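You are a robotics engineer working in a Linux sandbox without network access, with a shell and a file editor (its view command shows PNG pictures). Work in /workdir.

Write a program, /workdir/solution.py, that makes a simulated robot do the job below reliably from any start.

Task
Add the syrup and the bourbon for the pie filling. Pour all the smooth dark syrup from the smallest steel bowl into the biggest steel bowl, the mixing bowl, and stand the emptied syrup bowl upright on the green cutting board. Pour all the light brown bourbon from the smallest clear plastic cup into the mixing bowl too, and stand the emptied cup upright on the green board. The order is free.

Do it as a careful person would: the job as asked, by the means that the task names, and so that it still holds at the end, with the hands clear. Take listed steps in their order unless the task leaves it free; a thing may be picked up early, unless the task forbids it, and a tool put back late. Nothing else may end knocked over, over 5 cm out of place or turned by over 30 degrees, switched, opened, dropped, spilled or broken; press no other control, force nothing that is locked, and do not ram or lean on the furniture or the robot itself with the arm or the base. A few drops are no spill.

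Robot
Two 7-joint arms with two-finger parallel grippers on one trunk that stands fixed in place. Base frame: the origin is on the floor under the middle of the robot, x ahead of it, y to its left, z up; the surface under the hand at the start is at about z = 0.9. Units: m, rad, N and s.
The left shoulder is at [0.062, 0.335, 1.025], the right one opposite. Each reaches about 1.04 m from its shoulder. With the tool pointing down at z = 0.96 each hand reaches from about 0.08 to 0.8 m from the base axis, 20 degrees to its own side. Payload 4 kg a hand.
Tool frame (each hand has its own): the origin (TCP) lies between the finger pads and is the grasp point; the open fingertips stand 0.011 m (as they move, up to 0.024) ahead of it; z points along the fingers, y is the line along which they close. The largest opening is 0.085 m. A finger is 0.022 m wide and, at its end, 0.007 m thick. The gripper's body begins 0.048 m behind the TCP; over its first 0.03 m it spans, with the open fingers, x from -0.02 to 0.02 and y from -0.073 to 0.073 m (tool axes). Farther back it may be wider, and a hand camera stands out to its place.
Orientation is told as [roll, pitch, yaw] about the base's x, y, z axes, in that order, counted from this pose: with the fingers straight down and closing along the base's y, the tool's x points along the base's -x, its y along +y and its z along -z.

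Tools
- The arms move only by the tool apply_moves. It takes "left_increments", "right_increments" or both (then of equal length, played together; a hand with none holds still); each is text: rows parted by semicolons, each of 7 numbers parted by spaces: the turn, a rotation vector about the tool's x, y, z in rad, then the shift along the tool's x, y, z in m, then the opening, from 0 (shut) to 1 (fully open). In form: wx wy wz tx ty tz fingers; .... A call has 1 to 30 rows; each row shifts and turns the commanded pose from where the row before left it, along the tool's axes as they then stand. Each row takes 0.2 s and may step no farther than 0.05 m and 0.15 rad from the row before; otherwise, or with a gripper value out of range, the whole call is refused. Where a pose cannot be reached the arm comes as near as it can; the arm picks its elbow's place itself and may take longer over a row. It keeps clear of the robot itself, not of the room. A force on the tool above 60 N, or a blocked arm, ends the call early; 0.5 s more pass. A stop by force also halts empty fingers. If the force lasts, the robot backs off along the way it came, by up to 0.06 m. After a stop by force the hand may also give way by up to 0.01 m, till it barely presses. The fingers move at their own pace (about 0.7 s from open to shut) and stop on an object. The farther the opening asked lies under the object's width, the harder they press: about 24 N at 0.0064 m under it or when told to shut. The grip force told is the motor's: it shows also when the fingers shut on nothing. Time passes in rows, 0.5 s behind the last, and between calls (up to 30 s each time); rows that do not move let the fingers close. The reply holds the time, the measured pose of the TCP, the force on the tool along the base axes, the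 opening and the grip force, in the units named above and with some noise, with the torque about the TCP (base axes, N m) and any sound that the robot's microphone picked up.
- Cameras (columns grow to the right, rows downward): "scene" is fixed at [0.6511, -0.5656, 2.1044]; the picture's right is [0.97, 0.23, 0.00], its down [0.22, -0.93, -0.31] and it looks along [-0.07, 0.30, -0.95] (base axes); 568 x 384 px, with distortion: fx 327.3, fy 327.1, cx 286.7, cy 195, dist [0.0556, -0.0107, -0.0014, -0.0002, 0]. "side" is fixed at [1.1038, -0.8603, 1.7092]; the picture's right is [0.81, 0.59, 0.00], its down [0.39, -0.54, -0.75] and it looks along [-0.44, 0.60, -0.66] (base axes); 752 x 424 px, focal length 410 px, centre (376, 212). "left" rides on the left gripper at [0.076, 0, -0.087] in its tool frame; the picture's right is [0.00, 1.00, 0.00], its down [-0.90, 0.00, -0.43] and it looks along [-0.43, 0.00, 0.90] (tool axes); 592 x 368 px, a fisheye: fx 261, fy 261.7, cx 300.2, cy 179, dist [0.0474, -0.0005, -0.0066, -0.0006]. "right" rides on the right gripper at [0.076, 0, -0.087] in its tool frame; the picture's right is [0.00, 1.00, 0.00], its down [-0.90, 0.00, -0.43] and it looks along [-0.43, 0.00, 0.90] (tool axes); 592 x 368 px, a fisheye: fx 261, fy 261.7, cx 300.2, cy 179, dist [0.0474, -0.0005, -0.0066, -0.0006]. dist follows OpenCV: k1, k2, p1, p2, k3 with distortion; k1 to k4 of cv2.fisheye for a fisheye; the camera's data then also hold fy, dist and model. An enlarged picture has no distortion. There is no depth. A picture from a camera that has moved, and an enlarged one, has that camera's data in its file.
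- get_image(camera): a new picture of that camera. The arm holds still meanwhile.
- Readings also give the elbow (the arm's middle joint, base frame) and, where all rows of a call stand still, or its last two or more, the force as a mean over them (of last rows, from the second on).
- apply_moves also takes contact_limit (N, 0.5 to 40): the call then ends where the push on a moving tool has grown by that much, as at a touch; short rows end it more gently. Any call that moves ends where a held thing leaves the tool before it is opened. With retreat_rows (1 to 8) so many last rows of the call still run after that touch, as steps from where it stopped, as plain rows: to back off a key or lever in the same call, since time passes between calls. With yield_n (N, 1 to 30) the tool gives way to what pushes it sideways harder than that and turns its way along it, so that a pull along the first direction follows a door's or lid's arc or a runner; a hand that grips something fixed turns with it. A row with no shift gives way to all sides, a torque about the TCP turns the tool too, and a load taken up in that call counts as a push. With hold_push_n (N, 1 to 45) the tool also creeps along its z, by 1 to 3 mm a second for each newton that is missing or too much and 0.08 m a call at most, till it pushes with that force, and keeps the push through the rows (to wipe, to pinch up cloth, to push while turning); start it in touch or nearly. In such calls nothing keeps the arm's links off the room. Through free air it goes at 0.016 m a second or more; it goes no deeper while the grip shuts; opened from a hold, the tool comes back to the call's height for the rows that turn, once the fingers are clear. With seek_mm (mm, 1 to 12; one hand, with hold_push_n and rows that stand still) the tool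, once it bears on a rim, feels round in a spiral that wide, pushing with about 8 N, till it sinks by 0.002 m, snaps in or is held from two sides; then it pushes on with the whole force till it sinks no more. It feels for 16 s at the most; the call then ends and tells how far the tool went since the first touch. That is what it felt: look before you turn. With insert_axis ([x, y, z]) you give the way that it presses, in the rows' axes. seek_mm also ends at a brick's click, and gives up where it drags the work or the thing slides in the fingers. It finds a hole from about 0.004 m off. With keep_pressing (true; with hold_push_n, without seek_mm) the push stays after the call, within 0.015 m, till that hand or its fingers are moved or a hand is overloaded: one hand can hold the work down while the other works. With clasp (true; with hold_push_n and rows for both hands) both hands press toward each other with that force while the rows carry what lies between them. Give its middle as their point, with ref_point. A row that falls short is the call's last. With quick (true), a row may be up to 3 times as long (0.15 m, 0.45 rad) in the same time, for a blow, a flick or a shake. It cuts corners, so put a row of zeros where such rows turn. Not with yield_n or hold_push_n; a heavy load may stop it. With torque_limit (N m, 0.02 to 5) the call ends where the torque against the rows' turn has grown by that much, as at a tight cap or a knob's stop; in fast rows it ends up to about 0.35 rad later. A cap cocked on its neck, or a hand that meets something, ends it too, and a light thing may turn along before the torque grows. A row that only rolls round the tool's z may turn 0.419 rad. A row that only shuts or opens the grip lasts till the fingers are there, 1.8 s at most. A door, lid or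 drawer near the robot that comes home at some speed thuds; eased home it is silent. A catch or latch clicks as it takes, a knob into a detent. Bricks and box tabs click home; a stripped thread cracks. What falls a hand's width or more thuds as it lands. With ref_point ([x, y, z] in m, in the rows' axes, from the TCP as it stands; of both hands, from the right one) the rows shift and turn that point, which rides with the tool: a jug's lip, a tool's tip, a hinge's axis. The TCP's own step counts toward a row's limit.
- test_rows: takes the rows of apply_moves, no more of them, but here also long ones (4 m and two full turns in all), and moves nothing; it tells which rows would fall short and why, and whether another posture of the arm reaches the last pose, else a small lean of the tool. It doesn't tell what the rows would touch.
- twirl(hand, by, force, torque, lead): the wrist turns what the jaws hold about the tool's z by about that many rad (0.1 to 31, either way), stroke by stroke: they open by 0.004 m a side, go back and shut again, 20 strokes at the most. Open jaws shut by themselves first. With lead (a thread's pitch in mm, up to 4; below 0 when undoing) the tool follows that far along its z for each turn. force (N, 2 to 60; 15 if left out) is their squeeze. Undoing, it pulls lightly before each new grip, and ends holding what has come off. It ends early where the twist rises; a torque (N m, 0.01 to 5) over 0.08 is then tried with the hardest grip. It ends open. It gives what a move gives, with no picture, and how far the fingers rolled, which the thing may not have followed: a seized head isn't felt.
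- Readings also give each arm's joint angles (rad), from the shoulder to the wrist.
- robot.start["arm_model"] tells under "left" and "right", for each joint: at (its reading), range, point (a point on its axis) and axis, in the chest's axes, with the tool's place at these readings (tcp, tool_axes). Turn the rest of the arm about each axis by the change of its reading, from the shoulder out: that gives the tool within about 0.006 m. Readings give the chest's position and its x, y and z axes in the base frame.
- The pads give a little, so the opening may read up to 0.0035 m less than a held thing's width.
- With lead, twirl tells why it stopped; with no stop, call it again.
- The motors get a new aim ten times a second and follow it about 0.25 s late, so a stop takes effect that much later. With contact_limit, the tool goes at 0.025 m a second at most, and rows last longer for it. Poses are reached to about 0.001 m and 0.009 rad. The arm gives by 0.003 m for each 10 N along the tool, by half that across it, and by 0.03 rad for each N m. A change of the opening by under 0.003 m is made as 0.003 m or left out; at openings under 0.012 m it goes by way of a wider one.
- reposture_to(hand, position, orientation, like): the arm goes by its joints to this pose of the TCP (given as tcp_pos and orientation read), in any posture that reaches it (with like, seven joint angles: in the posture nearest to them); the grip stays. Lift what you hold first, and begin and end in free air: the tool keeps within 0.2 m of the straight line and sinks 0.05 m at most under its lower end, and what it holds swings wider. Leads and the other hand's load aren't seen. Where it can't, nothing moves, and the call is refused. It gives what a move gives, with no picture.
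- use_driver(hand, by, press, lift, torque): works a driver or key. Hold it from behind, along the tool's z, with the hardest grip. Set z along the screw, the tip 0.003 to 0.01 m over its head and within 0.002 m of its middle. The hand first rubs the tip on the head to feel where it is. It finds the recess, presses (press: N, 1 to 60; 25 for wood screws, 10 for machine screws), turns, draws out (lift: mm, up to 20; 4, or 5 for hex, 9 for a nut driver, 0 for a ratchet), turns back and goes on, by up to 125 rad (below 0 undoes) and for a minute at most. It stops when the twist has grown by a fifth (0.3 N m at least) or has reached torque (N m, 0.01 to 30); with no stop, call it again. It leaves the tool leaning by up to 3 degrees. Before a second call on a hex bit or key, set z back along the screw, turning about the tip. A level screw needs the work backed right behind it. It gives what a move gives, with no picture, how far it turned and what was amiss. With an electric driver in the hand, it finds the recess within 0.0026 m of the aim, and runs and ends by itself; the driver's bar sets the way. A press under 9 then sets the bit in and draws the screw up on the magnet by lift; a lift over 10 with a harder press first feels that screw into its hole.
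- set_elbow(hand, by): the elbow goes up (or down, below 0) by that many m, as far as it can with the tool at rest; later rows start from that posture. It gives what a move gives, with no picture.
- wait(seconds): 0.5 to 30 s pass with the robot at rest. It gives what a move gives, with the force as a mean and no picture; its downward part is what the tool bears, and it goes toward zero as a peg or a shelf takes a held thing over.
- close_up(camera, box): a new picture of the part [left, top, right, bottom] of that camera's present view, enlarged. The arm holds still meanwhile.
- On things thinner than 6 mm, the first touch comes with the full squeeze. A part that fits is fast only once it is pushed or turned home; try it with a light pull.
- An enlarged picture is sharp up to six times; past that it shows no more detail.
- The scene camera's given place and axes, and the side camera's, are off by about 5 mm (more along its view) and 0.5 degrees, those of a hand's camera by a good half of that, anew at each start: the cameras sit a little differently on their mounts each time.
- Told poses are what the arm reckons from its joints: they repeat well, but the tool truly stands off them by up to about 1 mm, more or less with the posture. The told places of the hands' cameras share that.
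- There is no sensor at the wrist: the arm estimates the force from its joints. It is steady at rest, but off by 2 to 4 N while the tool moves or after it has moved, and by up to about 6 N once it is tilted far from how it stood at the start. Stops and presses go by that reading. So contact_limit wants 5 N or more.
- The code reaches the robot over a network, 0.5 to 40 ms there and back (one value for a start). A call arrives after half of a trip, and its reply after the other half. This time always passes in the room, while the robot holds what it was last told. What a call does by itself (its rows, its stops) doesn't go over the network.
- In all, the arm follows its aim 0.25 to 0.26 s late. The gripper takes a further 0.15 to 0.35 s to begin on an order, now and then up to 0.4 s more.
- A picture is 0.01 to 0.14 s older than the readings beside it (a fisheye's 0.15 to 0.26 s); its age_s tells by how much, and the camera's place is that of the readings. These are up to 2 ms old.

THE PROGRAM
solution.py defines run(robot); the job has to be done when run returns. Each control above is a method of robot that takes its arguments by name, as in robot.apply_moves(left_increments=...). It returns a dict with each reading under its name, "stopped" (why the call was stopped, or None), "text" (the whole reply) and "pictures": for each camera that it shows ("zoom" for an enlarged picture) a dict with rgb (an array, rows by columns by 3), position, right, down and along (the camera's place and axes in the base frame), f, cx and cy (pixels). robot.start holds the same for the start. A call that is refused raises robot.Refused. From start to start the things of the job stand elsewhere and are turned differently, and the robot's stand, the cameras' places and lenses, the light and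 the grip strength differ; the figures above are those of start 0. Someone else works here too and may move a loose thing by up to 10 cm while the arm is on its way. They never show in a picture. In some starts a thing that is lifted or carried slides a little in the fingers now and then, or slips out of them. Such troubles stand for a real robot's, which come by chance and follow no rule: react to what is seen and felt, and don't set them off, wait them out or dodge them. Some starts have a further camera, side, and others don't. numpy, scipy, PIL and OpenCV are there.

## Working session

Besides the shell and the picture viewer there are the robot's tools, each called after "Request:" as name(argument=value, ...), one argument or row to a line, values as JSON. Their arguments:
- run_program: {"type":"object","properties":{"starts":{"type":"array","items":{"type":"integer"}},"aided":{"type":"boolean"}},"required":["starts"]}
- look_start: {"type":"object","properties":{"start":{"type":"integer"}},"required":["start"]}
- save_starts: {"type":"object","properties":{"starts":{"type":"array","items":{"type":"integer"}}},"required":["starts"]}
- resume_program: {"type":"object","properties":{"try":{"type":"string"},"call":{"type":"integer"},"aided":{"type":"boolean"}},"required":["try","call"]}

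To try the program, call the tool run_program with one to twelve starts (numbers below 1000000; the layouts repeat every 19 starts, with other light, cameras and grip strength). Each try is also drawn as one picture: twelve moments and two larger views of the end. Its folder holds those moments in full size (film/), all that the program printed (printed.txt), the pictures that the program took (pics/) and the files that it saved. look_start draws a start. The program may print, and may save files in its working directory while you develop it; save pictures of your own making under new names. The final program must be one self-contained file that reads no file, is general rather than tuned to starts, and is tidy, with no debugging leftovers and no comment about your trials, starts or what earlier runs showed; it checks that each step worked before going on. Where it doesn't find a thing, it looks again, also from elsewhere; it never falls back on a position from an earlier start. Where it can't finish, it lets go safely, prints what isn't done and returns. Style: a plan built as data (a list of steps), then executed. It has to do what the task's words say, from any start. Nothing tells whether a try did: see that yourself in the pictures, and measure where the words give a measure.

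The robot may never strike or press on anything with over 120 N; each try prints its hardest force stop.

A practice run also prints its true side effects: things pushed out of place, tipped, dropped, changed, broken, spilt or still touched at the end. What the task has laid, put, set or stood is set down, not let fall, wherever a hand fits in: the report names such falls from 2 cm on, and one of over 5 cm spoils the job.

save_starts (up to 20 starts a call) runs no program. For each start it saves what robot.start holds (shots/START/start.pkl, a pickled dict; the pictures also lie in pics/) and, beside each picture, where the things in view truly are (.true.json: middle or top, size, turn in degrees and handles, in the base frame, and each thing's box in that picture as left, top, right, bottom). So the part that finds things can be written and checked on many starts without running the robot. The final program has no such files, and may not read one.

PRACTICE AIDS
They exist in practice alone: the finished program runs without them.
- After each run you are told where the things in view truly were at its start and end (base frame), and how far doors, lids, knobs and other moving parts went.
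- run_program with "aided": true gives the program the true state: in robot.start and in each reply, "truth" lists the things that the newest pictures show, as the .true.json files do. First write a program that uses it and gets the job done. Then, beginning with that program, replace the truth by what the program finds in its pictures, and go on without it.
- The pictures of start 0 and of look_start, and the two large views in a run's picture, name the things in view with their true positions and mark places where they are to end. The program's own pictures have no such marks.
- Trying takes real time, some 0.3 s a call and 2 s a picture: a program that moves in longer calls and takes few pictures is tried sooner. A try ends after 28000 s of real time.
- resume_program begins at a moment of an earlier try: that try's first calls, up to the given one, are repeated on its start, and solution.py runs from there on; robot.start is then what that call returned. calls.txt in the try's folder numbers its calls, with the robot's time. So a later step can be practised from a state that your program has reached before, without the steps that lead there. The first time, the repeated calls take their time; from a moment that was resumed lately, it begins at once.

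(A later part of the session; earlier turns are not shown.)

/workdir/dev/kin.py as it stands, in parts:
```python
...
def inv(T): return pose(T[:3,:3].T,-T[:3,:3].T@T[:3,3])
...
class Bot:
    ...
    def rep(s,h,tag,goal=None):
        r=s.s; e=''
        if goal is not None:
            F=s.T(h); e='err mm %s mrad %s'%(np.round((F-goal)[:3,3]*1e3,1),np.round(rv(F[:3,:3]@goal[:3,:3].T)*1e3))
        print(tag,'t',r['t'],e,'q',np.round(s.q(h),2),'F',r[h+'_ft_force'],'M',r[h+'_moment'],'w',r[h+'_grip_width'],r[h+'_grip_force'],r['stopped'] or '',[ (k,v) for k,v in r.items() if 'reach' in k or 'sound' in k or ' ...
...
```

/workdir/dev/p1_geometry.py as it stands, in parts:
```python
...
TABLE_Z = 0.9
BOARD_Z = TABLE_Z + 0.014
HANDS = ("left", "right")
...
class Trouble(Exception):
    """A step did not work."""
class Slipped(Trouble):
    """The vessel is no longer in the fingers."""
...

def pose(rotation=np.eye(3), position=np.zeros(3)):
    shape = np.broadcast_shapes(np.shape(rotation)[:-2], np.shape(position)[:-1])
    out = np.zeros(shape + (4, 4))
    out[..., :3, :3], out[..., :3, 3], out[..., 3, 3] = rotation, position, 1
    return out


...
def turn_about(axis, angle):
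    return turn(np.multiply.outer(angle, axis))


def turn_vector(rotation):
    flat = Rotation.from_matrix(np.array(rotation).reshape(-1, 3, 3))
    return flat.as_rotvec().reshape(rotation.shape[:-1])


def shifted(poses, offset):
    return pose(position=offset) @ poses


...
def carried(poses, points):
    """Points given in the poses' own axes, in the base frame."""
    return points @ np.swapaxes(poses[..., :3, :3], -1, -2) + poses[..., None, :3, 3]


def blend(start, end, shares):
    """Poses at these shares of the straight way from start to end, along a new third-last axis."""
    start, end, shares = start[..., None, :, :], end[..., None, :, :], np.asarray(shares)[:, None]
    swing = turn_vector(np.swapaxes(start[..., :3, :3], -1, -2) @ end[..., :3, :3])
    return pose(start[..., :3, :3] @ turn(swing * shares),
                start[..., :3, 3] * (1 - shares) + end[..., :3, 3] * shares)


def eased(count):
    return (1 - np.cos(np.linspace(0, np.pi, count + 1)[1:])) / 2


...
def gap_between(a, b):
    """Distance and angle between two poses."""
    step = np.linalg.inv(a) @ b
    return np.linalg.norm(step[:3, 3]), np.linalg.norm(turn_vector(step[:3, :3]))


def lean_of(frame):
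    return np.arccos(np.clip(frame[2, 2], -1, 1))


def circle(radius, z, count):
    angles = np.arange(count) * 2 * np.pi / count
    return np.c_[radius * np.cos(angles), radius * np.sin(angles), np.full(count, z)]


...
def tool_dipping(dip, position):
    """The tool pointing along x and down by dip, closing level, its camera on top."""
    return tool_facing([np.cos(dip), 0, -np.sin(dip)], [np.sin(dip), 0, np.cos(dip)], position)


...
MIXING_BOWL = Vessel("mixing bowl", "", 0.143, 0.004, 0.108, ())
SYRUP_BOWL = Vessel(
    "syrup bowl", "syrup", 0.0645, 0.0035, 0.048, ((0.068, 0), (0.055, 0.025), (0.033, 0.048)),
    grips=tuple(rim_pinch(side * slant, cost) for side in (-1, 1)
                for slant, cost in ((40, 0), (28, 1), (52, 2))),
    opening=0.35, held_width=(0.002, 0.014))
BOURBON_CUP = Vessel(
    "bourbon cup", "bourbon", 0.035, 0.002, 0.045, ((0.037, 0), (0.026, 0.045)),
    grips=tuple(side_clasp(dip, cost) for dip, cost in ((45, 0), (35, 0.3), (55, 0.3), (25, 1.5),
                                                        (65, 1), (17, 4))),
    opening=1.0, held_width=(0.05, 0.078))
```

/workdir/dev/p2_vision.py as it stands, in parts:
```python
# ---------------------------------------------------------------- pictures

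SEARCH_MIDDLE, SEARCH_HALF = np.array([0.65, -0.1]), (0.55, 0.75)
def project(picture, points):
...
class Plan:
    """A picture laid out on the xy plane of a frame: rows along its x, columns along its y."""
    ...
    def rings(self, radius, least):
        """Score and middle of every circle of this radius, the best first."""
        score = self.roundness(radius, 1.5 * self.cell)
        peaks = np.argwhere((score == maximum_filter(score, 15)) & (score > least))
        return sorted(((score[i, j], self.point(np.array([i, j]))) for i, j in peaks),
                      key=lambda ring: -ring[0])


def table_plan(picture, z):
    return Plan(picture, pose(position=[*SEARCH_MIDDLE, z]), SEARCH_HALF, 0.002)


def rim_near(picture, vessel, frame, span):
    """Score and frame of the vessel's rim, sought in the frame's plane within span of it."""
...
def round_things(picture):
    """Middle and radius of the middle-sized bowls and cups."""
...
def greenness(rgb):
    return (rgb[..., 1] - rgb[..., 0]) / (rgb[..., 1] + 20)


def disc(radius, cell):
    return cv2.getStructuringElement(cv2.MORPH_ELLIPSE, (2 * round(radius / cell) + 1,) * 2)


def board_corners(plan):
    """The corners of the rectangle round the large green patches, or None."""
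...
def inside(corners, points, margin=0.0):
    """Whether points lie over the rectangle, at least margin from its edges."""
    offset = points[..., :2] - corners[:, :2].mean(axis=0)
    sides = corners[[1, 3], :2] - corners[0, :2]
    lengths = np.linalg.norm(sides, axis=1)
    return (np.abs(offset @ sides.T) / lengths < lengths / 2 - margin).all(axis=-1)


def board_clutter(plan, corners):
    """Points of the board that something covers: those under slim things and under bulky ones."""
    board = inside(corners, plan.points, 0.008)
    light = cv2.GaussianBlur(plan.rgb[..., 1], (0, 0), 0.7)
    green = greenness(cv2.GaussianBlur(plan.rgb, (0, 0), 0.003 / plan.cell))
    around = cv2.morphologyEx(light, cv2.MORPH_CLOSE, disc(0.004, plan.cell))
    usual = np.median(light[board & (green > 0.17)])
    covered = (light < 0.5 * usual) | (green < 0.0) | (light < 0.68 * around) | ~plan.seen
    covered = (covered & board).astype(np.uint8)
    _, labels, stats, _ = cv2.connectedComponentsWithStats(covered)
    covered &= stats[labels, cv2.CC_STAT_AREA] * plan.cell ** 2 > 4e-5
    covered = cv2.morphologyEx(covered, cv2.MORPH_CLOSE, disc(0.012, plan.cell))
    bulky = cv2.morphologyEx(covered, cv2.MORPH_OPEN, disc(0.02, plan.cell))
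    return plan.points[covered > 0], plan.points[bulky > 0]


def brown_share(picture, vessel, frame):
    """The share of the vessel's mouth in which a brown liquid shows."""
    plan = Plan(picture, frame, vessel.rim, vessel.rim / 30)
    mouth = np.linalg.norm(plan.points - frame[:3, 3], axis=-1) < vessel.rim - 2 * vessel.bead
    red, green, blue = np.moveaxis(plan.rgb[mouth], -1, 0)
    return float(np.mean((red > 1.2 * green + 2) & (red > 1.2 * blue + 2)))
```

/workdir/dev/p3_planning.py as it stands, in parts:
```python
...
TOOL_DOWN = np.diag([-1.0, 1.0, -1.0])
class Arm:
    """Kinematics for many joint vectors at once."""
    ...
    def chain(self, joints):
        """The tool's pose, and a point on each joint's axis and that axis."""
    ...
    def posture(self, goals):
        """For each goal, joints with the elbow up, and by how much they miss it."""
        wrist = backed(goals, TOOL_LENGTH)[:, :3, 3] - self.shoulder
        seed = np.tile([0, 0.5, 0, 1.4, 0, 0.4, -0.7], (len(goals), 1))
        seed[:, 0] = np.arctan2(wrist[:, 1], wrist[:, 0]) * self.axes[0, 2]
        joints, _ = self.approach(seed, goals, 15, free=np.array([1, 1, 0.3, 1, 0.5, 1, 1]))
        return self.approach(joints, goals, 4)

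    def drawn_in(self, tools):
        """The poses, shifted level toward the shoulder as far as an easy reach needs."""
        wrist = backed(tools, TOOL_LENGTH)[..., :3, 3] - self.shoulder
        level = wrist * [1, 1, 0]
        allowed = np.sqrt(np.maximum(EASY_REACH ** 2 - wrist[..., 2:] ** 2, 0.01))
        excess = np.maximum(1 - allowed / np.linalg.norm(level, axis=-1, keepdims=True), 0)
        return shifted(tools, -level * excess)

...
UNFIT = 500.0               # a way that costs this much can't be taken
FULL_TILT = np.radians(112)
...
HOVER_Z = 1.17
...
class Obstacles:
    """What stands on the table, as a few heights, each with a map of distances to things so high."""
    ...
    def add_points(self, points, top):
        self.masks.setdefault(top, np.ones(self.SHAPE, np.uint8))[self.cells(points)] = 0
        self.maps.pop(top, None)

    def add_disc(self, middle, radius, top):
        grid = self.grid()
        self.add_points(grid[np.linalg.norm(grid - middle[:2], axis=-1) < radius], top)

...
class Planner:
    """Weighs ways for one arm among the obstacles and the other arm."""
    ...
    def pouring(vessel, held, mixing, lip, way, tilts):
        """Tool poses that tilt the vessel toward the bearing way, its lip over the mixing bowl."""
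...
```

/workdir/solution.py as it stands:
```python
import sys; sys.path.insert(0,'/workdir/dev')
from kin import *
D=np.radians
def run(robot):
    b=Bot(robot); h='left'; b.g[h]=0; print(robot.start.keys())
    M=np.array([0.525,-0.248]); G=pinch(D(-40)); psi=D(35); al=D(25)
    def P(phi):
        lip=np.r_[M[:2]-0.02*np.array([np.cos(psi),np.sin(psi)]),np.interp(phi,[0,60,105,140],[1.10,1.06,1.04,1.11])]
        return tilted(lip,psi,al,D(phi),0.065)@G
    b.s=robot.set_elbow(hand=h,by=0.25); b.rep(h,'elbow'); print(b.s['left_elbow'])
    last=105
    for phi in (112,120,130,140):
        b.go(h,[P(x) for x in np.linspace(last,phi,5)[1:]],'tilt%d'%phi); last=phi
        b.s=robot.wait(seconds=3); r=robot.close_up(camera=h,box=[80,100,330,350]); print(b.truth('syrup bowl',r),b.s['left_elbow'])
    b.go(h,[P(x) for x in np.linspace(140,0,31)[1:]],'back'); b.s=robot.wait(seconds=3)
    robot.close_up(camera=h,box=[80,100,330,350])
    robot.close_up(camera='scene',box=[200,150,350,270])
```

View /workdir/dev/v.png

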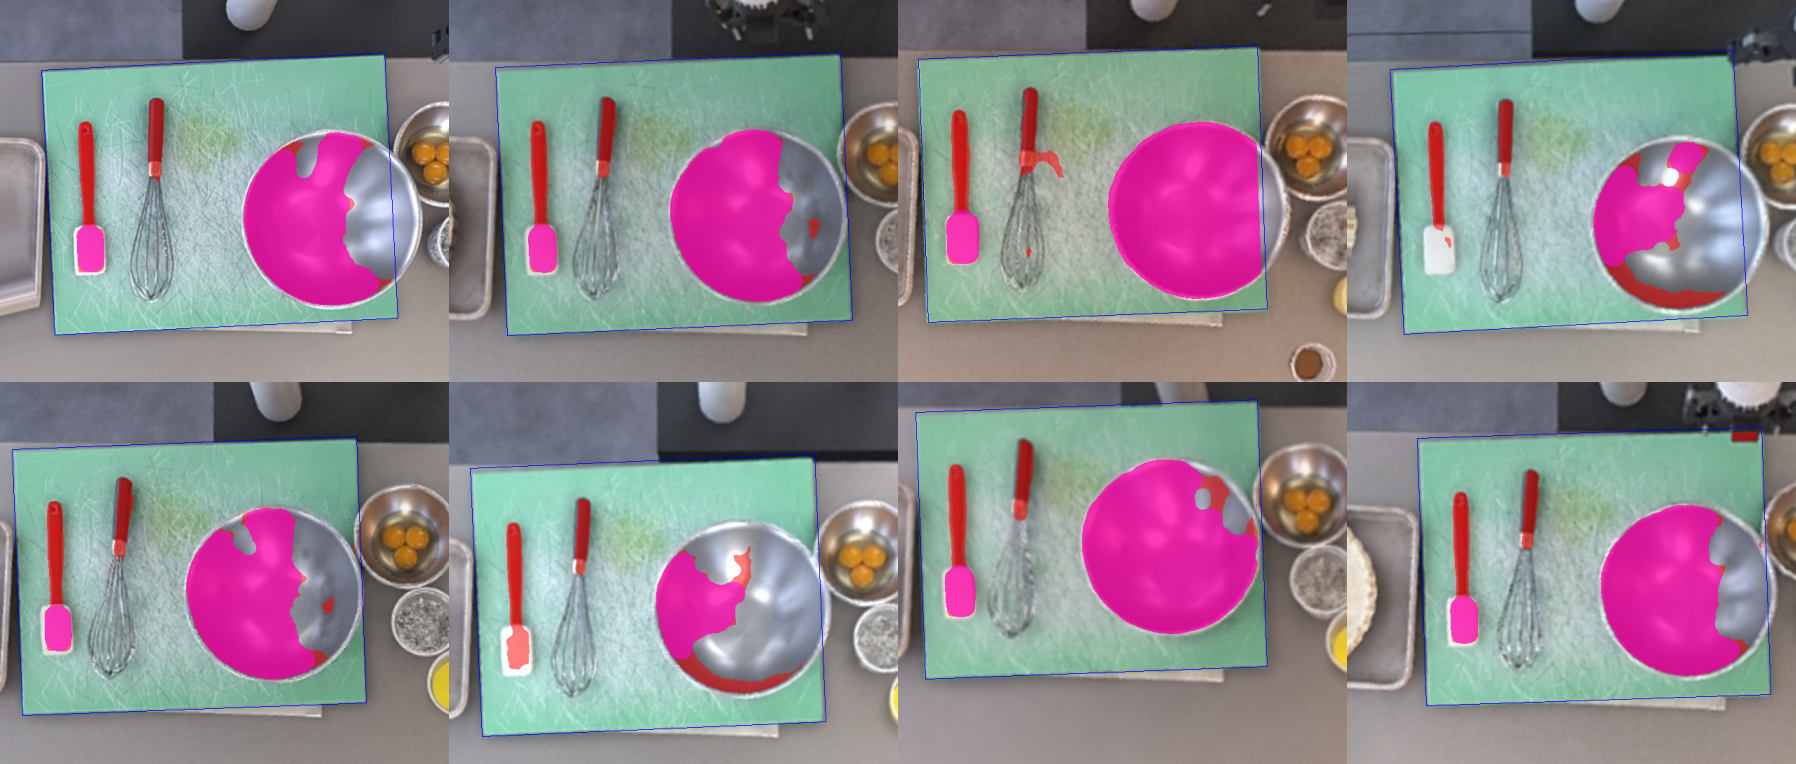

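```bash
cd /workdir/dev; python3 - <<'E'
import re
s=open('p2_vision.py').read()
a=s.index('def board_clutter'); b=s.index('def brown_share')
s=s[:a]+'''def hidden_by(picture, plan, vessel, middle):
    """The cells of a plan that an upright vessel hides from the camera."""
    rays = plan.points - picture["position"]
    hidden = np.zeros(plan.seen.shape, bool)
    for z in np.linspace(middle[2] - vessel.height, middle[2], 5):
        crossing = picture["position"] + rays * (z - picture["position"][2]) / rays[..., 2:]
        hidden |= np.linalg.norm(crossing[..., :2] - middle[:2], axis=-1) < vessel.radius + 0.008
    return hidden


def board_clutter(plan, corners, known):
    """Points of the board that something lies on: under slim things, and under bulky ones."""
    board = inside(corners, plan.points, 0.012) & ~known
    light = np.log(plan.rgb[..., 1] + 10)
    green = greenness(cv2.GaussianBlur(plan.rgb, (0, 0), 0.003 / plan.cell))
    plain = board & (green > 0.17)
    grain = np.abs(cv2.GaussianBlur(light, (0, 0), 0.7) - cv2.GaussianBlur(light, (0, 0), 3)) * board
    grain = cv2.GaussianBlur(grain, (0, 0), 0.004 / plan.cell)
    worn = np.percentile(grain[board], 60)
    covered = ((light < np.median(light[plain]) - 0.7) | (green < np.median(green[plain]) - 0.34)
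               | (grain > max(2.2 * worn, 0.02)) | ~plan.seen)
    covered = cv2.morphologyEx((covered & board).astype(np.uint8), cv2.MORPH_OPEN, disc(0.003, plan.cell))
    covered = cv2.morphologyEx(covered, cv2.MORPH_CLOSE, disc(0.012, plan.cell))
    bulky = cv2.morphologyEx(covered, cv2.MORPH_OPEN, disc(0.023, plan.cell))
    return plan.points[covered > 0], plan.points[bulky > 0]


'''+s[b:]
open('p2_vision.py','w').write(s)
E
cat > p4_body.py <<'E'
# ---------------------------------------------------------------- the robot's hands and cameras

class Body:
    """Moves the hands to poses in the base frame, and takes pictures."""

    def __init__(self, robot):
        self.robot, self.state = robot, robot.start
        self.arms = {hand: Arm(robot.start, hand) for hand in HANDS}
        self.opening = dict.fromkeys(HANDS, 1.0)
        self.cameras = dict(robot.start["pictures"])
        self.mounts = {hand: np.linalg.inv(self.tool(hand)) @ self.camera_pose(self.cameras[hand])
                       for hand in HANDS}
        self.camera_error = {}

    @staticmethod
    def camera_pose(picture):
        return pose(np.c_[picture["right"], picture["down"], picture["along"]], picture["position"])

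    def tool(self, hand):
        angles = Rotation.from_euler("xyz", self.state[f"{hand}_orientation"])
        return pose(angles.as_matrix() @ TOOL_DOWN, self.state[f"{hand}_tcp_pos"])

    def joints(self, hand):
        return np.array(self.state[f"{hand}_joint angles"])

    def width(self, hand):
        return self.state[f"{hand}_grip_width"]

    def play(self, hand, path, **options):
        """Goes through the poses, a row each. Returns why it stopped early, or None."""
        for first in range(0, len(path), 30):
            part = np.concatenate([self.tool(hand)[None], path[first:first + 30]])
            steps = np.linalg.inv(part[:-1]) @ part[1:]
            rows = np.c_[turn_vector(steps[:, :3, :3]), steps[:, :3, 3],
                         np.full(len(steps), self.opening[hand])]
            text = ";".join(" ".join(f"{value:.6f}" for value in row) for row in rows)
            self.state = self.robot.apply_moves(**{f"{hand}_increments": text}, **options)
            if self.state["stopped"]:
                return self.state["stopped"]
            distance, angle = gap_between(self.tool(hand), part[-1])
            if distance > 0.012 or angle > 0.08:
                return "the arm fell short"
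        return None

    def move(self, hand, goal, speed=0.18, **options):
        """Goes straight to the goal, easing in and out. Returns why it stopped early, or None."""
        distance, angle = gap_between(self.tool(hand), goal)
        rows = int(np.ceil(np.pi / 2 * max(distance, 0.35 * angle) / (0.2 * speed))) + 1
        return self.play(hand, blend(self.tool(hand), goal, eased(rows)), **options)

    def set_fingers(self, hand, opening):
        self.opening[hand] = opening
        self.play(hand, self.tool(hand)[None])
        self.rest(0.5)

    def rest(self, seconds):
        self.state = self.robot.wait(seconds=seconds)

    def reposture(self, hand, joints):
        goal = self.arms[hand].chain(joints)[0]
        angles = Rotation.from_matrix(goal[:3, :3] @ TOOL_DOWN).as_euler("xyz")
        try:
            self.state = self.robot.reposture_to(hand=hand, position=goal[:3, 3].tolist(),
                                                 orientation=angles.tolist(), like=joints.tolist())
        except self.robot.Refused as refusal:
            raise Trouble(f"the {hand} arm can't change its posture: {refusal}") from None
        if self.state["stopped"]:
            raise Trouble(f"the {hand} arm was stopped: {self.state['stopped']}")

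    def park(self, hand):
        """Takes the arm out to its own side, clear of the other arm and of the cameras' view."""
        arm = self.arms[hand]
        outward = np.radians(65) * np.sign(arm.shoulder[1]) * arm.axes[0, 2]
        joints = np.array([outward, 0.05, 0, 1.35, 0, 1.3, -0.7])
        if np.abs(self.joints(hand) - joints).max() < 0.2:
            return
        tool = self.tool(hand)
        if tool[2, 3] < HOVER_Z - 0.05:
            self.move(hand, arm.drawn_in(shifted(tool, (HOVER_Z - tool[2, 3]) * Z)))
        self.reposture(hand, joints)

    def corrected(self, camera, picture):
        return dict(picture, position=picture["position"] - self.camera_error.get(camera, 0.0))

    def picture(self, camera):
        return self.corrected(camera, self.robot.get_image(camera=camera)["pictures"][camera])

    def close_up(self, camera, points):
        """An enlarged picture of these points, or the whole view where they are out of sight."""
        view = self.corrected(camera, self.cameras[camera])
        if camera in HANDS:
            right, down, along, position = (self.tool(camera) @ self.mounts[camera])[:3].T
            view.update(right=right, down=down, along=along, position=position)
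        pixels, size = project(view, points), view["rgb"].shape[1::-1]
        low, high = np.clip(pixels.min(axis=0), 0, size), np.clip(pixels.max(axis=0), 0, size)
        if (high - low).min() < 12:
            return self.picture(camera)
        reply = self.robot.close_up(camera=camera, box=[int(edge) for edge in (*low, *high)])
        return self.corrected(camera, reply["pictures"]["zoom"])


# ---------------------------------------------------------------- what is where

SURE_RIM = 0.5              # the least roundness of a rim in a close picture


class Kitchen:
    """What the cameras have shown of the table."""

    def __init__(self, body):
        self.body = body
        self.rims = {}          # vessel: the middle of its rim, while it stands
        self.others = []        # middle and radius of the other bowls and cups
        self.corners = None     # of the board
        self.slim = self.bulky = np.zeros((0, 3))

    def rim_height(self, vessel, middle):
        on_board = vessel is MIXING_BOWL or self.corners is not None and inside(self.corners, middle)
        return (BOARD_Z if on_board else TABLE_Z) + vessel.height

    def measure(self, camera, vessel, guess, span):
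        """Score and middle of the standing vessel's rim, from a close picture round a guess."""
        frame = pose(position=[*guess[:2], self.rim_height(vessel, guess)])
        picture = self.body.close_up(camera, carried(frame, circle(vessel.radius + span + 0.005, 0, 16)))
        score, frame = rim_near(picture, vessel, frame, span)
        return score, frame[:3, 3], picture

    def views(self):
        """Pictures of the table: from the fixed cameras, then from the hands held over it."""
        for camera in ("scene", "side"):
            if camera in self.body.cameras:
                yield camera, self.body.picture(camera)
        for hand, aside in product(HANDS, np.radians([-35, 10])):
            arm = self.body.arms[hand]
            heading = turn_about(Z, aside * np.sign(arm.shoulder[1]))
            goal = pose(heading, arm.shoulder) @ tool_dipping(np.radians(30), [0.55, 0, 0.25])
            self.body.park(HANDS[hand == "left"])
            self.body.reposture(hand, arm.posture(goal[None])[0][0])
            yield hand, self.body.picture(hand)

    def candidates(self, picture, vessel):
        """Places in a wide picture that may be the vessel's, the likeliest first."""
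        taken = [(middle[:2], thing.radius) for thing, middle in self.rims.items() if thing is not vessel]
        taken += [thing for thing in round_things(picture) if thing[1] > vessel.radius + 0.006]
        plan = table_plan(picture, self.rim_height(vessel, SEARCH_MIDDLE * [1, -10]))
        places = [middle for _, middle in plan.rings(vessel.rim - 0.001, 0.3)]
        if vessel is MIXING_BOWL:
            return places[:2]
        return [place for place in places
                if all(np.linalg.norm(place[:2] - middle) > radius for middle, radius in taken)][:4]

    def find(self, vessel, full=False):
        """Seeks the standing vessel; with full, one that has brown liquid in it."""
        self.rims.pop(vessel, None)
        for camera, wide in self.views():
            found = []
            for place in self.candidates(wide, vessel):
                score, middle, close = self.measure(camera, vessel, place, 0.025)
                brown = brown_share(close, vessel, pose(position=middle))
                if score > SURE_RIM:
                    found.append((score + (min(brown, 0.2) if full else 0), middle))
                    if brown > 0.2 or not full:
                        break
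            if found:
                self.rims[vessel] = max(found, key=lambda rim: rim[0])[1]
                if camera == "scene":
                    self.others = round_things(wide)
                return self.rims[vessel]
        raise Trouble(f"the {vessel.name} is not to be seen standing anywhere")

    def align_scene_camera(self):
        """Takes the scene camera's error out, by where it and a hand's camera see the mixing bowl."""
        guess = self.rims[MIXING_BOWL]
        hand = min(HANDS, key=lambda hand: np.linalg.norm(self.body.tool(hand)[:2, 3] - guess[:2]))
        near_score, near, _ = self.measure(hand, MIXING_BOWL, guess, 0.035)
        far_score, far, _ = self.measure("scene", MIXING_BOWL, guess, 0.035)
        if near_score > 0.35 and far_score > SURE_RIM:
            self.body.camera_error["scene"] = far - near
            self.rims[MIXING_BOWL] = near

    def survey_board(self):
        """Finds the board and what lies on it."""
        for camera, wide in self.views():
            corners = board_corners(table_plan(wide, BOARD_Z))
            if corners is None:
                continue
            middle = corners.mean(axis=0)
            close = self.body.close_up(camera, middle + 1.03 * (corners - middle))
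            plan = Plan(close, pose(position=middle), np.abs(corners - middle).max(axis=0)[:2] + 0.02, 0.00125)
            known = np.any([hidden_by(close, plan, *standing) for standing in self.rims.items()], axis=0)
            self.corners = corners
            self.slim, self.bulky = board_clutter(plan, corners, known)
            return
        raise Trouble("the green board is not to be seen")

    def obstacles(self, without):
        obstacles = Obstacles()
        obstacles.add_points(self.slim, BOARD_Z + 0.035)
        obstacles.add_points(self.bulky, BOARD_Z + 0.075)
        for vessel, middle in self.rims.items():
            if vessel is not without:
                obstacles.add_disc(middle, vessel.radius, middle[2] + 0.002)
        for middle, radius in self.others:
            obstacles.add_disc(middle, radius + 0.005, TABLE_Z + 0.078)
        return obstacles

    def spots(self, vessel):
        """Rows of x, y and free distance for the roomiest places on the board."""
        grid = Obstacles.grid()
        ground = np.dstack([grid, np.zeros(Obstacles.SHAPE)])
        edge = cv2.distanceTransform(inside(self.corners, grid).astype(np.uint8), cv2.DIST_L2, 5)
        free = np.minimum(self.obstacles(vessel).distance(ground), edge * Obstacles.CELL + 0.01) * (edge > 0)
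        spots, left = [], free.copy()
        while len(spots) < 24 and left.max() > vessel.radius + 0.005:
            cell = np.unravel_index(left.argmax(), left.shape)
            spots.append([*grid[cell], free[cell]])
            left[np.linalg.norm(grid - grid[cell], axis=-1) < 0.022] = 0
        if not spots:
            raise Trouble(f"there is no room for the {vessel.name} on the board")
        return np.array(spots)


E
cat > p5_job.py <<'E'
# ---------------------------------------------------------------- the steps

@dataclass
class Hold:
    hand: str
    vessel: Vessel
    grip: Grip
    held: np.ndarray        # the vessel's frame in the tool's axes


class Cook:
    """Carries out the steps of the plan."""

    def __init__(self, robot):
        self.body = Body(robot)
        self.kitchen = Kitchen(self.body)
        self.hold = None
        self.emptied = set()

    def planner(self, hand, vessel):
        other = HANDS[hand == "left"]
        links = np.vstack(self.body.arms[other].links(self.body.joints(other)))
        return Planner(self.body.arms[hand], self.kitchen.obstacles(vessel), links)

    def move(self, hand, goal, **options):
        stopped = self.body.move(hand, goal, **options)
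        if stopped:
            raise Trouble(f"the {hand} hand didn't get there: {stopped}")

    def look_round(self, _):
        kitchen = self.kitchen
        kitchen.find(MIXING_BOWL)
        kitchen.align_scene_camera()
        for hand in HANDS:
            self.body.park(hand)
        for vessel in (SYRUP_BOWL, BOURBON_CUP):
            kitchen.find(vessel, full=True)

    def choose_grip(self, vessel):
        """The hand, grip and way to the vessel that serve best for picking, pouring and standing."""
        middle, mixing = self.kitchen.rims[vessel], self.kitchen.rims[MIXING_BOWL]
        planners = {hand: self.planner(hand, vessel) for hand in HANDS}
        picks = [(planners[hand].pick(vessel, grip, middle), hand, grip)
                 for hand, grip in product(HANDS, vessel.grips)]
        spots, best, least = self.kitchen.spots(vessel), None, np.inf
        for pick, hand, grip in sorted(picks, key=lambda choice: choice[0].cost):
            if pick.cost >= min(least, UNFIT):
                break
            held = np.linalg.inv(grip.tool)
            pour = planners[hand].pour(vessel, grip, held, pick.last_joints, pick.stops[-1], mixing)
            stand = planners[hand].stand(vessel, held, pour.last_joints, pour.stops[0], spots)
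            if pick.cost + pour.cost + stand.cost < least:
                best, least = (hand, grip, pick), pick.cost + pour.cost + stand.cost
        if best is None:
            raise Trouble(f"the {vessel.name} is out of reach")
        return best

    def sight(self, hand, vessel, span):
        """Looks for the vessel with the hand's camera. Returns how far it is from where it was."""
        before = self.kitchen.rims[vessel]
        score, middle, _ = self.kitchen.measure(hand, vessel, before, span)
        if score < 0.4:
            raise Trouble(f"the {vessel.name} is no longer where it was")
        self.kitchen.rims[vessel] = middle
        return middle - before

    def pick_up(self, vessel):
        body, kitchen = self.body, self.kitchen
        for hand in HANDS:
            body.park(hand)
        kitchen.find(vessel, full=vessel not in self.emptied)
        kitchen.others = [(middle, radius) for middle, radius in kitchen.others
                          if all(np.linalg.norm(middle - rim[:2]) > radius for rim in kitchen.rims.values())]
        kitchen.survey_board()
        hand, grip, way = self.choose_grip(vessel)
        body.reposture(hand, way.first_joints)
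        body.set_fingers(hand, vessel.opening)
        offset = self.sight(hand, vessel, 0.04)
        self.move(hand, shifted(way.stops[1], offset))
        offset += self.sight(hand, vessel, 0.02)
        _, look, grasp, lifted, high = (shifted(stop, offset) for stop in way.stops)
        self.move(hand, look)
        self.move(hand, grasp, contact_limit=8)
        self.sight(hand, vessel, 0.015)
        body.set_fingers(hand, 0.0)
        self.hold = Hold(hand, vessel, grip, np.linalg.inv(body.tool(hand)) @ grasp @ np.linalg.inv(grip.tool))
        del kitchen.rims[vessel]
        self.check_hold()
        self.move(hand, lifted, speed=0.05)
        self.check_hold()
        self.move(hand, high, speed=0.1)
        self.check_hold()

    def check_hold(self):
        """Makes sure that the vessel is in the fingers, and sees how it sits there."""
        hold, body = self.hold, self.body
        least, most = hold.vessel.held_width
        if not least < body.width(hold.hand) < most:
            raise Slipped(f"the {hold.vessel.name} is not in the fingers")
        tool = body.tool(hold.hand)
        picture = body.close_up(hold.hand, carried(tool @ hold.held, circle(hold.vessel.radius + 0.015, 0, 16)))
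        score, frame = rim_in_space(picture, hold.vessel, tool @ hold.held)
        return brown_share(picture, hold.vessel, frame)

    def pour(self, vessel):
        hold, body, kitchen = self.hold, self.body, self.kitchen
        hand = hold.hand
        _, mixing, _ = kitchen.measure("scene", MIXING_BOWL, kitchen.rims[MIXING_BOWL], 0.11)
        way = self.planner(hand, vessel).pour(vessel, hold.grip, hold.held, body.joints(hand),
                                              body.tool(hand), mixing)
        over, lip, bearing = way.stops
        self.move(hand, over, speed=0.12)
        self.check_hold()
        body.play(hand, Planner.pouring(vessel, hold.held, mixing, lip, bearing, FULL_TILT * eased(50)))
        body.rest(3)
        self.check_hold()
        body.play(hand, Planner.pouring(vessel, hold.held, mixing, lip, bearing, FULL_TILT * (1 - eased(28))))
        self.check_hold()
        self.emptied.add(vessel)

    def stand(self, vessel):
        hold, body, kitchen = self.hold, self.body, self.kitchen
        hand = hold.hand
        way = self.planner(hand, vessel).stand(vessel, hold.held, body.joints(hand), body.tool(hand),
                                               kitchen.spots(vessel))
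        high, over, down, away, clear = way.stops
        self.move(hand, high, speed=0.15)
        self.move(hand, over, speed=0.1)
        self.check_hold()
        body.move(hand, shifted(down, -0.008 * Z), speed=0.015, contact_limit=5)
        body.set_fingers(hand, vessel.opening)
        kitchen.rims[vessel] = (down @ hold.held)[:3, 3]
        self.hold = None
        self.move(hand, away, speed=0.08)
        self.sight(hand, vessel, 0.02)
        self.move(hand, clear)
        body.park(hand)


PLAN = [
    (Cook.look_round, None),
    (Cook.pick_up, SYRUP_BOWL),
    (Cook.pour, SYRUP_BOWL),
    (Cook.stand, SYRUP_BOWL),
    (Cook.pick_up, BOURBON_CUP),
    (Cook.pour, BOURBON_CUP),
    (Cook.stand, BOURBON_CUP),
]


def run(robot):
    cook = Cook(robot)
    for step, vessel in PLAN:
        try:
            step(cook, vessel)
        except Trouble as trouble:
            print("Not done:", trouble)
            return
E
cat > wrap.py <<'E'


# ======== practice logging (not part of the program)
import sys as _sys, time as _time, pickle as _pickle
_N = {"syrup bowl": "syrup bowl", "bourbon cup": "portion cup", "mixing bowl": "mixing bowl"}
_log = open("log.txt", "w", buffering=1)
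_S = {"truth": {}, "pic": 0, "t": 0, "n": 0}
def L(*a): print("%6.1f" % _S["t"], *a, file=_log)
def mm(v): return np.round(np.asarray(v) * 1e3, 1).tolist()
class _Proxy:
    def __init__(s, r):
        s._r = r; s.start = r.start; s.Refused = r.Refused; s._take(r.start)
    def _take(s, rep):
        _S["t"] = rep.get("t", _S["t"])
        for t in rep.get("truth", []):
            old = _S["truth"].get(t["name"])
            if old and "centre" in t and t["name"] != "egg yolk" and t["name"] != _S.get("holding") and np.linalg.norm(np.subtract(t["centre"], old["centre"])) > 0.0025:
                L("  TRUTH moved", t["name"], old["centre"], "->", t["centre"], t.get("tilt"))
            _S["truth"][t["name"]] = t
    def __getattr__(s, n):
        def call(**k):
            _S["n"] += 1
            try: rep = getattr(s._r, n)(**k)
            except s.Refused as e:
                L("  REFUSED", n, e); raise
            s._take(rep)
            extra = [(a, b) for a, b in rep.items() if a not in ("text", "truth", "pictures", "stopped", "taken", "t") and not a.startswith(("left_", "right_", "chest")) and "allow a turn" not in a and n != "close_up"]
            if rep.get("stopped") or extra: L("  call", _S["n"], n, str(rep.get("stopped"))[:150], str(extra)[:250])
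            for p in rep.get("pictures", {}).values(): p["n"] = _S["n"]
            return rep
        return call
def _true(v):
    t = _S["truth"].get(_N[v.name]); return t
def _wrap(obj, name, after):
    f = getattr(obj, name)
    def g(*a, **k):
        r = f(*a, **k); after(r, *a, **k); return r
    setattr(obj, name, g)
def _save(kind, **k):
    k["picture"] = dict(k["picture"], rgb=cv2.imencode(".png", k["picture"]["rgb"])[1])
    _pickle.dump(k, open("d_%03d_%s.pkl" % (_S["n"], kind), "wb"))
def _measure(r, self, camera, vessel, guess, span):
    t = _true(vessel); e = mm(r[1][:2] - t["centre"][:2]) if t else np.round(r[1], 3)
    L("measure", _S["n"], camera, vessel.name, "score %.2f" % r[0], "err", e, "brown %.2f" % brown_share(r[2], vessel, pose(position=r[1])))
    _save("measure", picture=r[2], camera=camera, vessel=vessel.name, guess=guess, span=span, true=t, found=r[1])
_wrap(Kitchen, "measure", _measure)
_ris = rim_in_space
def rim_in_space(picture, vessel, frame, *a, **k):
    s, f = _ris(picture, vessel, frame, *a, **k); t = _true(vessel); h = _S["cook"].hold
    c = lambda F: F[:3, 3] - F[:3, 2] * (vessel.height - 0.001) / 2
    b = _S["cook"].body
    L("held", _S["n"], vessel.name, "score %.2f" % s, "w", b.width(h.hand) if h else None, "lean exp %.0f est %.0f" % (np.degrees(lean_of(frame)), np.degrees(lean_of(f))),
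      *(("true", t["tilt"], "exp-true", mm(c(frame) - t["centre"]), "est-true", mm(c(f) - t["centre"])) if t else ("est-exp", mm(c(f) - c(frame)))), "brown %.2f" % brown_share(picture, vessel, f))
    _save("held", picture=picture, vessel=vessel.name, frame=frame, found=f, true=t, tool=b.tool(h.hand) if h else None)
    return s, f
def _way(kind):
    def after(r, self, vessel, *a, **k):
        if _sys._getframe(2).f_code.co_name != "choose_grip": L("way", kind, "cost %.1f" % r.cost, "q", np.round(r.last_joints, 2).tolist(), *(np.round(np.degrees(r.stops[1:])) if kind == "pour" else [np.round(r.stops[2][:3, 3], 3), np.round(r.stops[2][:3, 2], 2)]))
    return after
_wrap(Planner, "pour", _way("pour")); _wrap(Planner, "stand", _way("stand"))
_wrap(Cook, "choose_grip", lambda r, self, v: L("grip", v.name, r[0], v.grips.index(r[1]), "cost %.1f" % r[2].cost, np.round(r[2].stops[2][:3, 2], 2), np.round(r[2].first_joints, 2).tolist()))
_wrap(Cook, "__init__", lambda r, self, robot: _S.update(cook=self))
def _clutter(r, self):
    _pickle.dump(dict(corners=self.corners, slim=self.slim[::3], bulky=self.bulky[::3], rims={v.name: m for v, m in self.rims.items()}, others=self.others, err=self.body.camera_error, n=_S["n"]), open("d_%03d_board.pkl" % _S["n"], "wb"))
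_wrap(Kitchen, "survey_board", _clutter)
_cu = Body.close_up
def _close_up(self, camera, points):
    p = _cu(self, camera, points)
    if _sys._getframe(1).f_code.co_name == "survey_board": _save("boardpic", picture=p)
    return p
Body.close_up = _close_up
def _fingers(r, self, hand, opening):
    L("fingers", _S["n"], hand, opening, "w", self.width(hand), "force", self.state[hand + "_grip_force"], "tcp", self.state[hand + "_tcp_pos"], [(n, t["centre"], t["tilt"]) for n, t in _S["truth"].items() if n in ("syrup bowl", "portion cup") and np.linalg.norm(self.tool(hand)[:3, 3] - t["centre"]) < 0.12])
    near = [n for n, t in _S["truth"].items() if n in ("syrup bowl", "portion cup") and np.linalg.norm(self.tool(hand)[:3, 3] - t["centre"]) < 0.1]
    _S["holding"] = near[0] if opening < 0.2 + 0.6 * (near == ["portion cup"]) and near else None
_wrap(Body, "set_fingers", _fingers)
_run = run
def run(robot):
    t0 = _time.time()
    try: _run(_Proxy(robot))
    finally: L("end; real %.0f s, cpu %.0f s" % (_time.time() - t0, _time.process_time()))
E
cat > build.sh <<'E'
#!/bin/bash
cd /workdir/dev; cat p1_geometry.py p2_vision.py p3_planning.py p4_body.py p5_job.py > core.py
if [ "$1" = final ]; then cp core.py ../solution.py; else cat core.py wrap.py > ../solution.py; fi
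python3 -c "import ast;ast.parse(open('../solution.py').read())"
E
chmod +x build.sh; ./build.sh
```

```text
(no output)
```

Request:
run_program(
  starts=[0],
  aided=true,
)

```text
start 0: the program ran to its end; ended at 184 s after 89 calls; force stops 0; side effects: none; picture: runs/006_start0/film.png
truly, at the start (base frame, m): syrup bowl middle [0.793, 0.238, 0.924], turned -93.0 degrees; mixing bowl middle [0.525, -0.248, 0.969], turned 90.0 degrees; green cutting board top [0.467, -0.414, 0.914], turned 90.0 degrees; portion cup middle [0.855, 0.101, 0.923], turned 119.0 degrees; egg bowl middle [0.408, -0.03, 0.929], turned 90.0 degrees; egg yolk middle [0.396, -0.05, 0.909]; egg yolk middle [0.397, -0.009, 0.909]; egg yolk middle [0.432, -0.03, 0.909]; pecan bowl middle [0.52, 0.195, 0.926], turned 90.0 degrees; side towel middle [0.275, 0.301, 0.919], its own corners [[0.189, 0.183, 0.932], [0.227, 0.198, 0.925], [0.308, 0.196, 0.932], [0.302, 0.191, 0.927]], 15% lying open; sugar cup middle [0.56, 0.002, 0.938], turned 90.0 degrees; chocolate chip bowl middle [0.438, 0.354, 0.929], turned 90.0 degrees
truly, at the end (base frame, m): syrup bowl middle [0.314, -0.366, 0.939], turned -127.0 degrees; mixing bowl middle [0.525, -0.248, 0.969], turned 90.0 degrees; green cutting board top [0.467, -0.414, 0.914], turned 90.0 degrees; portion cup middle [0.283, -0.234, 0.938], turned 72.0 degrees; balloon whisk middle [0.479, -0.533, 0.942], turned -2.0 degrees; rubber spatula middle [0.472, -0.649, 0.92], turned 1.0 degrees; pastry shell middle [0.517, -0.937, 0.927], turned 90.0 degrees; tart dish middle [0.517, -0.937, 0.922], turned 90.0 degrees
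```

```bash
cd /workdir; R=$(ls -d runs/* | tail -1); echo $R; cut -c1-220 $R/log.txt
```

```text
runs/006_start0
   0.0 measure 2 scene mixing bowl score 0.80 err [7.2, 0.3] brown 0.00
   0.0 measure 3 right mixing bowl score 0.52 err [-1.6, 6.8] brown 0.00
   0.0 measure 4 scene mixing bowl score 0.79 err [7.3, 0.1] brown 0.00
  21.6 measure 8 scene syrup bowl score 0.80 err [-5.0, 14.4] brown 0.70
  21.6 measure 10 scene bourbon cup score 0.75 err [-2.3, 13.0] brown 0.48
  21.6 measure 12 scene syrup bowl score 0.80 err [-5.0, 14.4] brown 0.70
  21.6 grip syrup bowl left 3 cost 0.1 [ 0.7  -0.08 -0.71] [-0.2, 0.22, -0.2, 1.5, -0.09, 0.65, -0.38]
  33.4 fingers 17 left 0.35 w 0.0296 force 0.1 tcp [0.676, 0.321, 1.1699] []
  33.4 measure 18 left syrup bowl score 0.66 err [-1.2, -0.7] brown 0.73
  35.5 measure 20 left syrup bowl score 0.67 err [-2.2, -1.7] brown 0.45
  40.5 measure 23 left syrup bowl score 0.48 err [2.5, -2.9] brown 0.27
  42.5   TRUTH moved syrup bowl [0.793, 0.238, 0.924] -> [0.792, 0.238, 0.927] 3
  43.5 fingers 25 left 0.0 w 0.0057 force 22.7 tcp [0.7662, 0.2951, 0.9543] [('syrup bowl', [0.792, 0.238, 0.927], 3)]
  43.5 held 26 syrup bowl score 0.56 w 0.0057 lean exp 0 est 9 true 3 exp-true [-1.2, -1.7, -2.5] est-true [7.2, -9.9, -8.1] brown 0.32
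  45.8 held 28 syrup bowl score 0.55 w 0.0057 lean exp 0 est 9 true 3 exp-true [-2.0, -1.1, -2.6] est-true [5.6, -9.9, -8.1] brown 0.33
  50.0 held 30 syrup bowl score 0.56 w 0.0057 lean exp 1 est 10 true 4 exp-true [-1.4, -1.7, -2.6] est-true [6.2, -10.4, -8.1] brown 0.32
  50.0 measure 31 scene mixing bowl score 0.78 err [-1.5, 6.6] brown 0.00
  50.0 way pour cost 3.4 q [0.29, 0.63, -0.5, 1.13, -0.08, 0.74, -0.01] -15.0 216.0
  58.2 held 34 syrup bowl score 0.55 w 0.0057 lean exp 0 est 0 true 3 exp-true [-1.7, 1.5, -2.7] est-true [1.2, -2.2, 2.3] brown 0.36
  73.1 held 38 syrup bowl score 0.58 w 0.0057 lean exp 112 est 103 true 108 exp-true [1.9, 3.7, 0.9] est-true [8.9, -3.2, -6.2] brown 0.00
  79.7 held 40 syrup bowl score 0.55 w 0.0057 lean exp 0 est 9 true 3 exp-true [-2.3, 1.4, -3.6] est-true [-1.8, -8.0, -4.4] brown 0.00
  79.7 way stand cost 1.2 q [1.55, 0.36, 0.18, 1.3, 0.52, 0.92, -1.45] [ 0.325 -0.302  0.968] [ 0.54 -0.45 -0.71]
  87.7 held 43 syrup bowl score 0.54 w 0.0057 lean exp 0 est 7 true 4 exp-true [-2.5, -0.3, -3.3] est-true [0.1, -9.7, -4.6] brown 0.00
  90.9   call 44 apply_moves stopped in row 10 (left hand): the force on the tool changed by as much as was asked; the commanded pose now lies on the row's line, as far along as t [('stopped in row 10 (left hand)', "the 
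  93.2 fingers 46 left 0.35 w 0.0299 force 0.2 tcp [0.3248, -0.3018, 0.9668] [('syrup bowl', [0.314, -0.366, 0.939], 0)]
  95.3 measure 48 left syrup bowl score 0.69 err [-0.7, -3.7] brown 0.14
 105.0 measure 52 scene bourbon cup score 0.75 err [-2.3, 13.0] brown 0.47
 105.0 grip bourbon cup left 0 cost 0.2 [ 0.54 -0.45 -0.71] [-0.16, 0.66, -0.47, 0.88, -0.13, 0.98, 0.61]
 116.5 fingers 57 left 1.0 w 0.0848 force 0.0 tcp [0.7849, 0.1702, 1.17] []
 116.5 measure 58 left bourbon cup score 0.73 err [1.1, -1.0] brown 0.60
 118.9 measure 60 left bourbon cup score 0.72 err [3.7, -0.3] brown 0.50
 123.9 measure 63 left bourbon cup score 0.75 err [3.1, -0.4] brown 0.46
 126.8 fingers 65 left 0.0 w 0.0645 force 23.7 tcp [0.8585, 0.1009, 0.9352] [('portion cup', [0.857, 0.102, 0.923], 0)]
 126.8 held 66 bourbon cup score 0.80 w 0.0645 lean exp 0 est 16 true 0 exp-true [1.7, -1.3, -0.0] est-true [3.8, 2.9, -15.4] brown 0.59
 128.9 held 68 bourbon cup score 0.79 w 0.0645 lean exp 0 est 12 true 0 exp-true [1.4, -1.3, -0.2] est-true [3.0, 2.3, -17.4] brown 0.60
 132.6 held 70 bourbon cup score 0.77 w 0.0645 lean exp 0 est 16 true 0 exp-true [2.3, -1.2, 0.1] est-true [4.3, 3.2, -14.4] brown 0.59
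 132.6 measure 71 scene mixing bowl score 0.79 err [-1.6, 6.6] brown 0.25
 132.6 way pour cost 3.1 q [0.34, 0.92, -0.71, 0.69, -0.11, 1.21, 1.05] -45.0 216.0
 139.7 held 73 bourbon cup score 0.76 w 0.0637 lean exp 0 est 17 true 4 exp-true [-1.7, 0.0, -2.6] est-true [4.9, -1.3, -16.5] brown 0.67
 155.0 held 77 bourbon cup score 0.56 w 0.0637 lean exp 112 est 118 true 115 exp-true [1.4, 1.8, 0.1] est-true [-3.7, -5.3, -2.2] brown 0.00
 161.9 held 79 bourbon cup score 0.77 w 0.0637 lean exp 0 est 17 true 4 exp-true [-0.8, 0.1, -2.6] est-true [5.8, -1.5, -16.5] brown 0.05
 161.9 way stand cost 0.4 q [0.26, 0.19, -0.88, 1.61, -0.2, 0.68, 0.5] [ 0.28  -0.236  0.949] [ 0.07 -0.7  -0.71]
 169.5 held 82 bourbon cup score 0.77 w 0.0637 lean exp 0 est 17 true 4 exp-true [-0.9, -0.5, -2.3] est-true [6.0, 0.1, -14.3] brown 0.00
 172.8   call 83 apply_moves stopped in row 10 (left hand): the force on the tool changed by as much as was asked; the commanded pose now lies on the row's line, as far along as t [('stopped in row 10 (left hand)', "the 
 175.1 fingers 85 left 1.0 w 0.0853 force 0.0 tcp [0.2806, -0.2352, 0.9491] [('portion cup', [0.283, -0.234, 0.938], 0)]
 177.2 measure 87 left bourbon cup score 0.72 err [2.3, -1.3] brown 0.00
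 184.2 end; real 515 s, cpu 24 s
```

View /workdir/runs/006_start0/film.png

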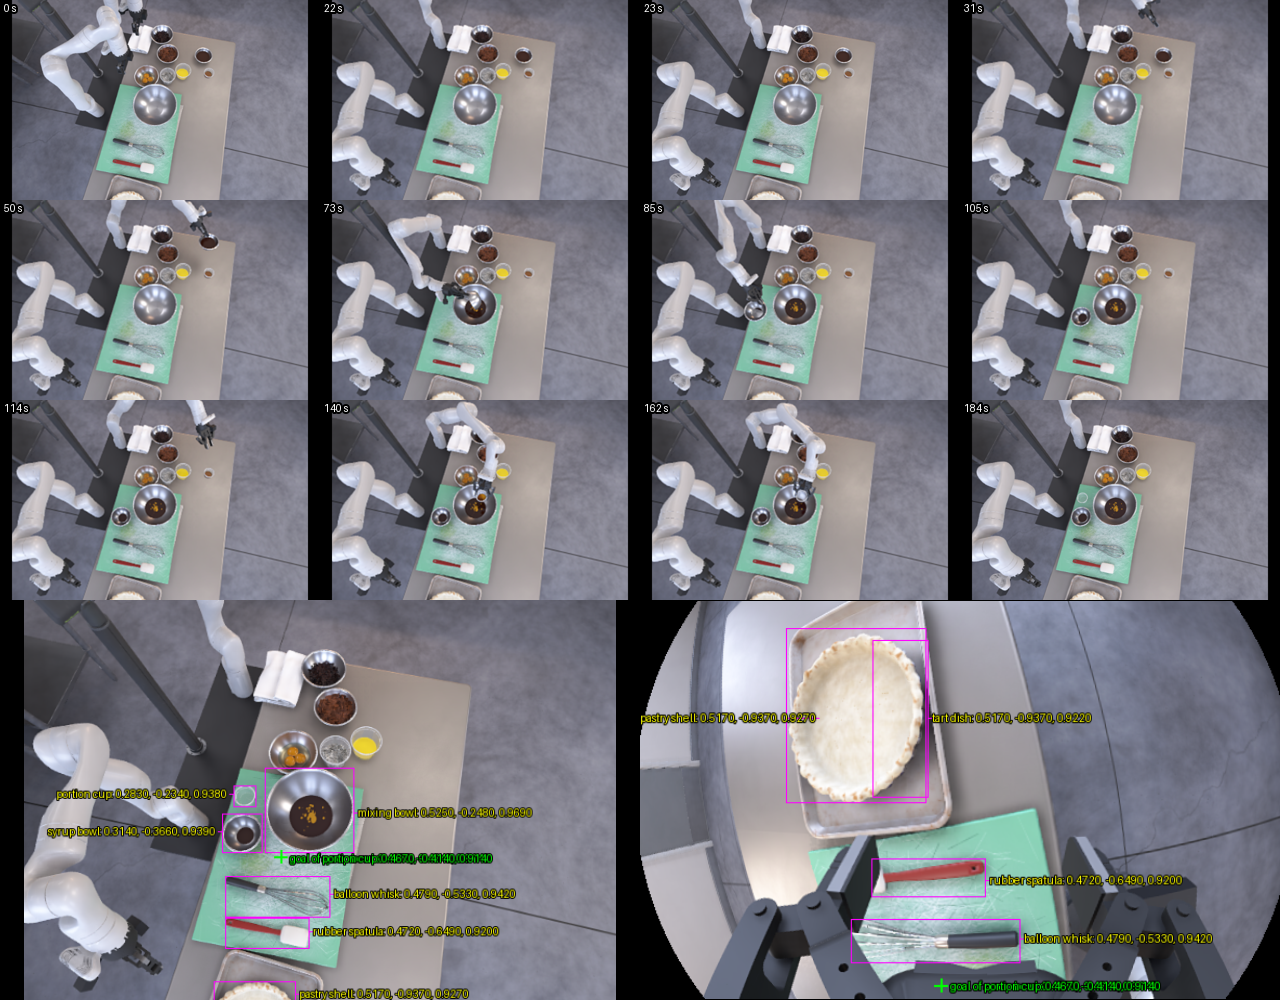

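```bash
cd /workdir/dev; python3 - <<'E'
s=open('wrap.py').read()
s=s.replace('''            try: rep = getattr(s._r, n)(**k)
''','''            t0 = _time.time()
            try: rep = getattr(s._r, n)(**k); c = _S.setdefault("times", {}).setdefault(n, [0, 0]); c[0] += 1; c[1] = round(c[1] + _time.time() - t0, 1)
''').replace('''_time.process_time()))''','''_time.process_time()), _S["times"])''').replace('if rep.get("stopped") or extra: L("  call", _S["n"], n, str(rep.get("stopped"))[:150], str(extra)[:250])','extra = [e for e in extra if not e[0].startswith("stopped")]\n            if rep.get("stopped") or extra: L("  call", _S["n"], n, str(rep.get("stopped")).replace("the force on the tool changed by as much as was asked; the commanded pose now lies on the row\'s line, as far along as the tool got", "touch")[:200], str(extra)[:250])')
open('wrap.py','w').write(s)
s=open('p4_body.py').read()
s=s.replace("edge * Obstacles.CELL + 0.01) * (edge > 0)","edge * Obstacles.CELL - 0.01)")
open('p4_body.py','w').write(s)
E
./build.sh
```

```text
(no output)
```

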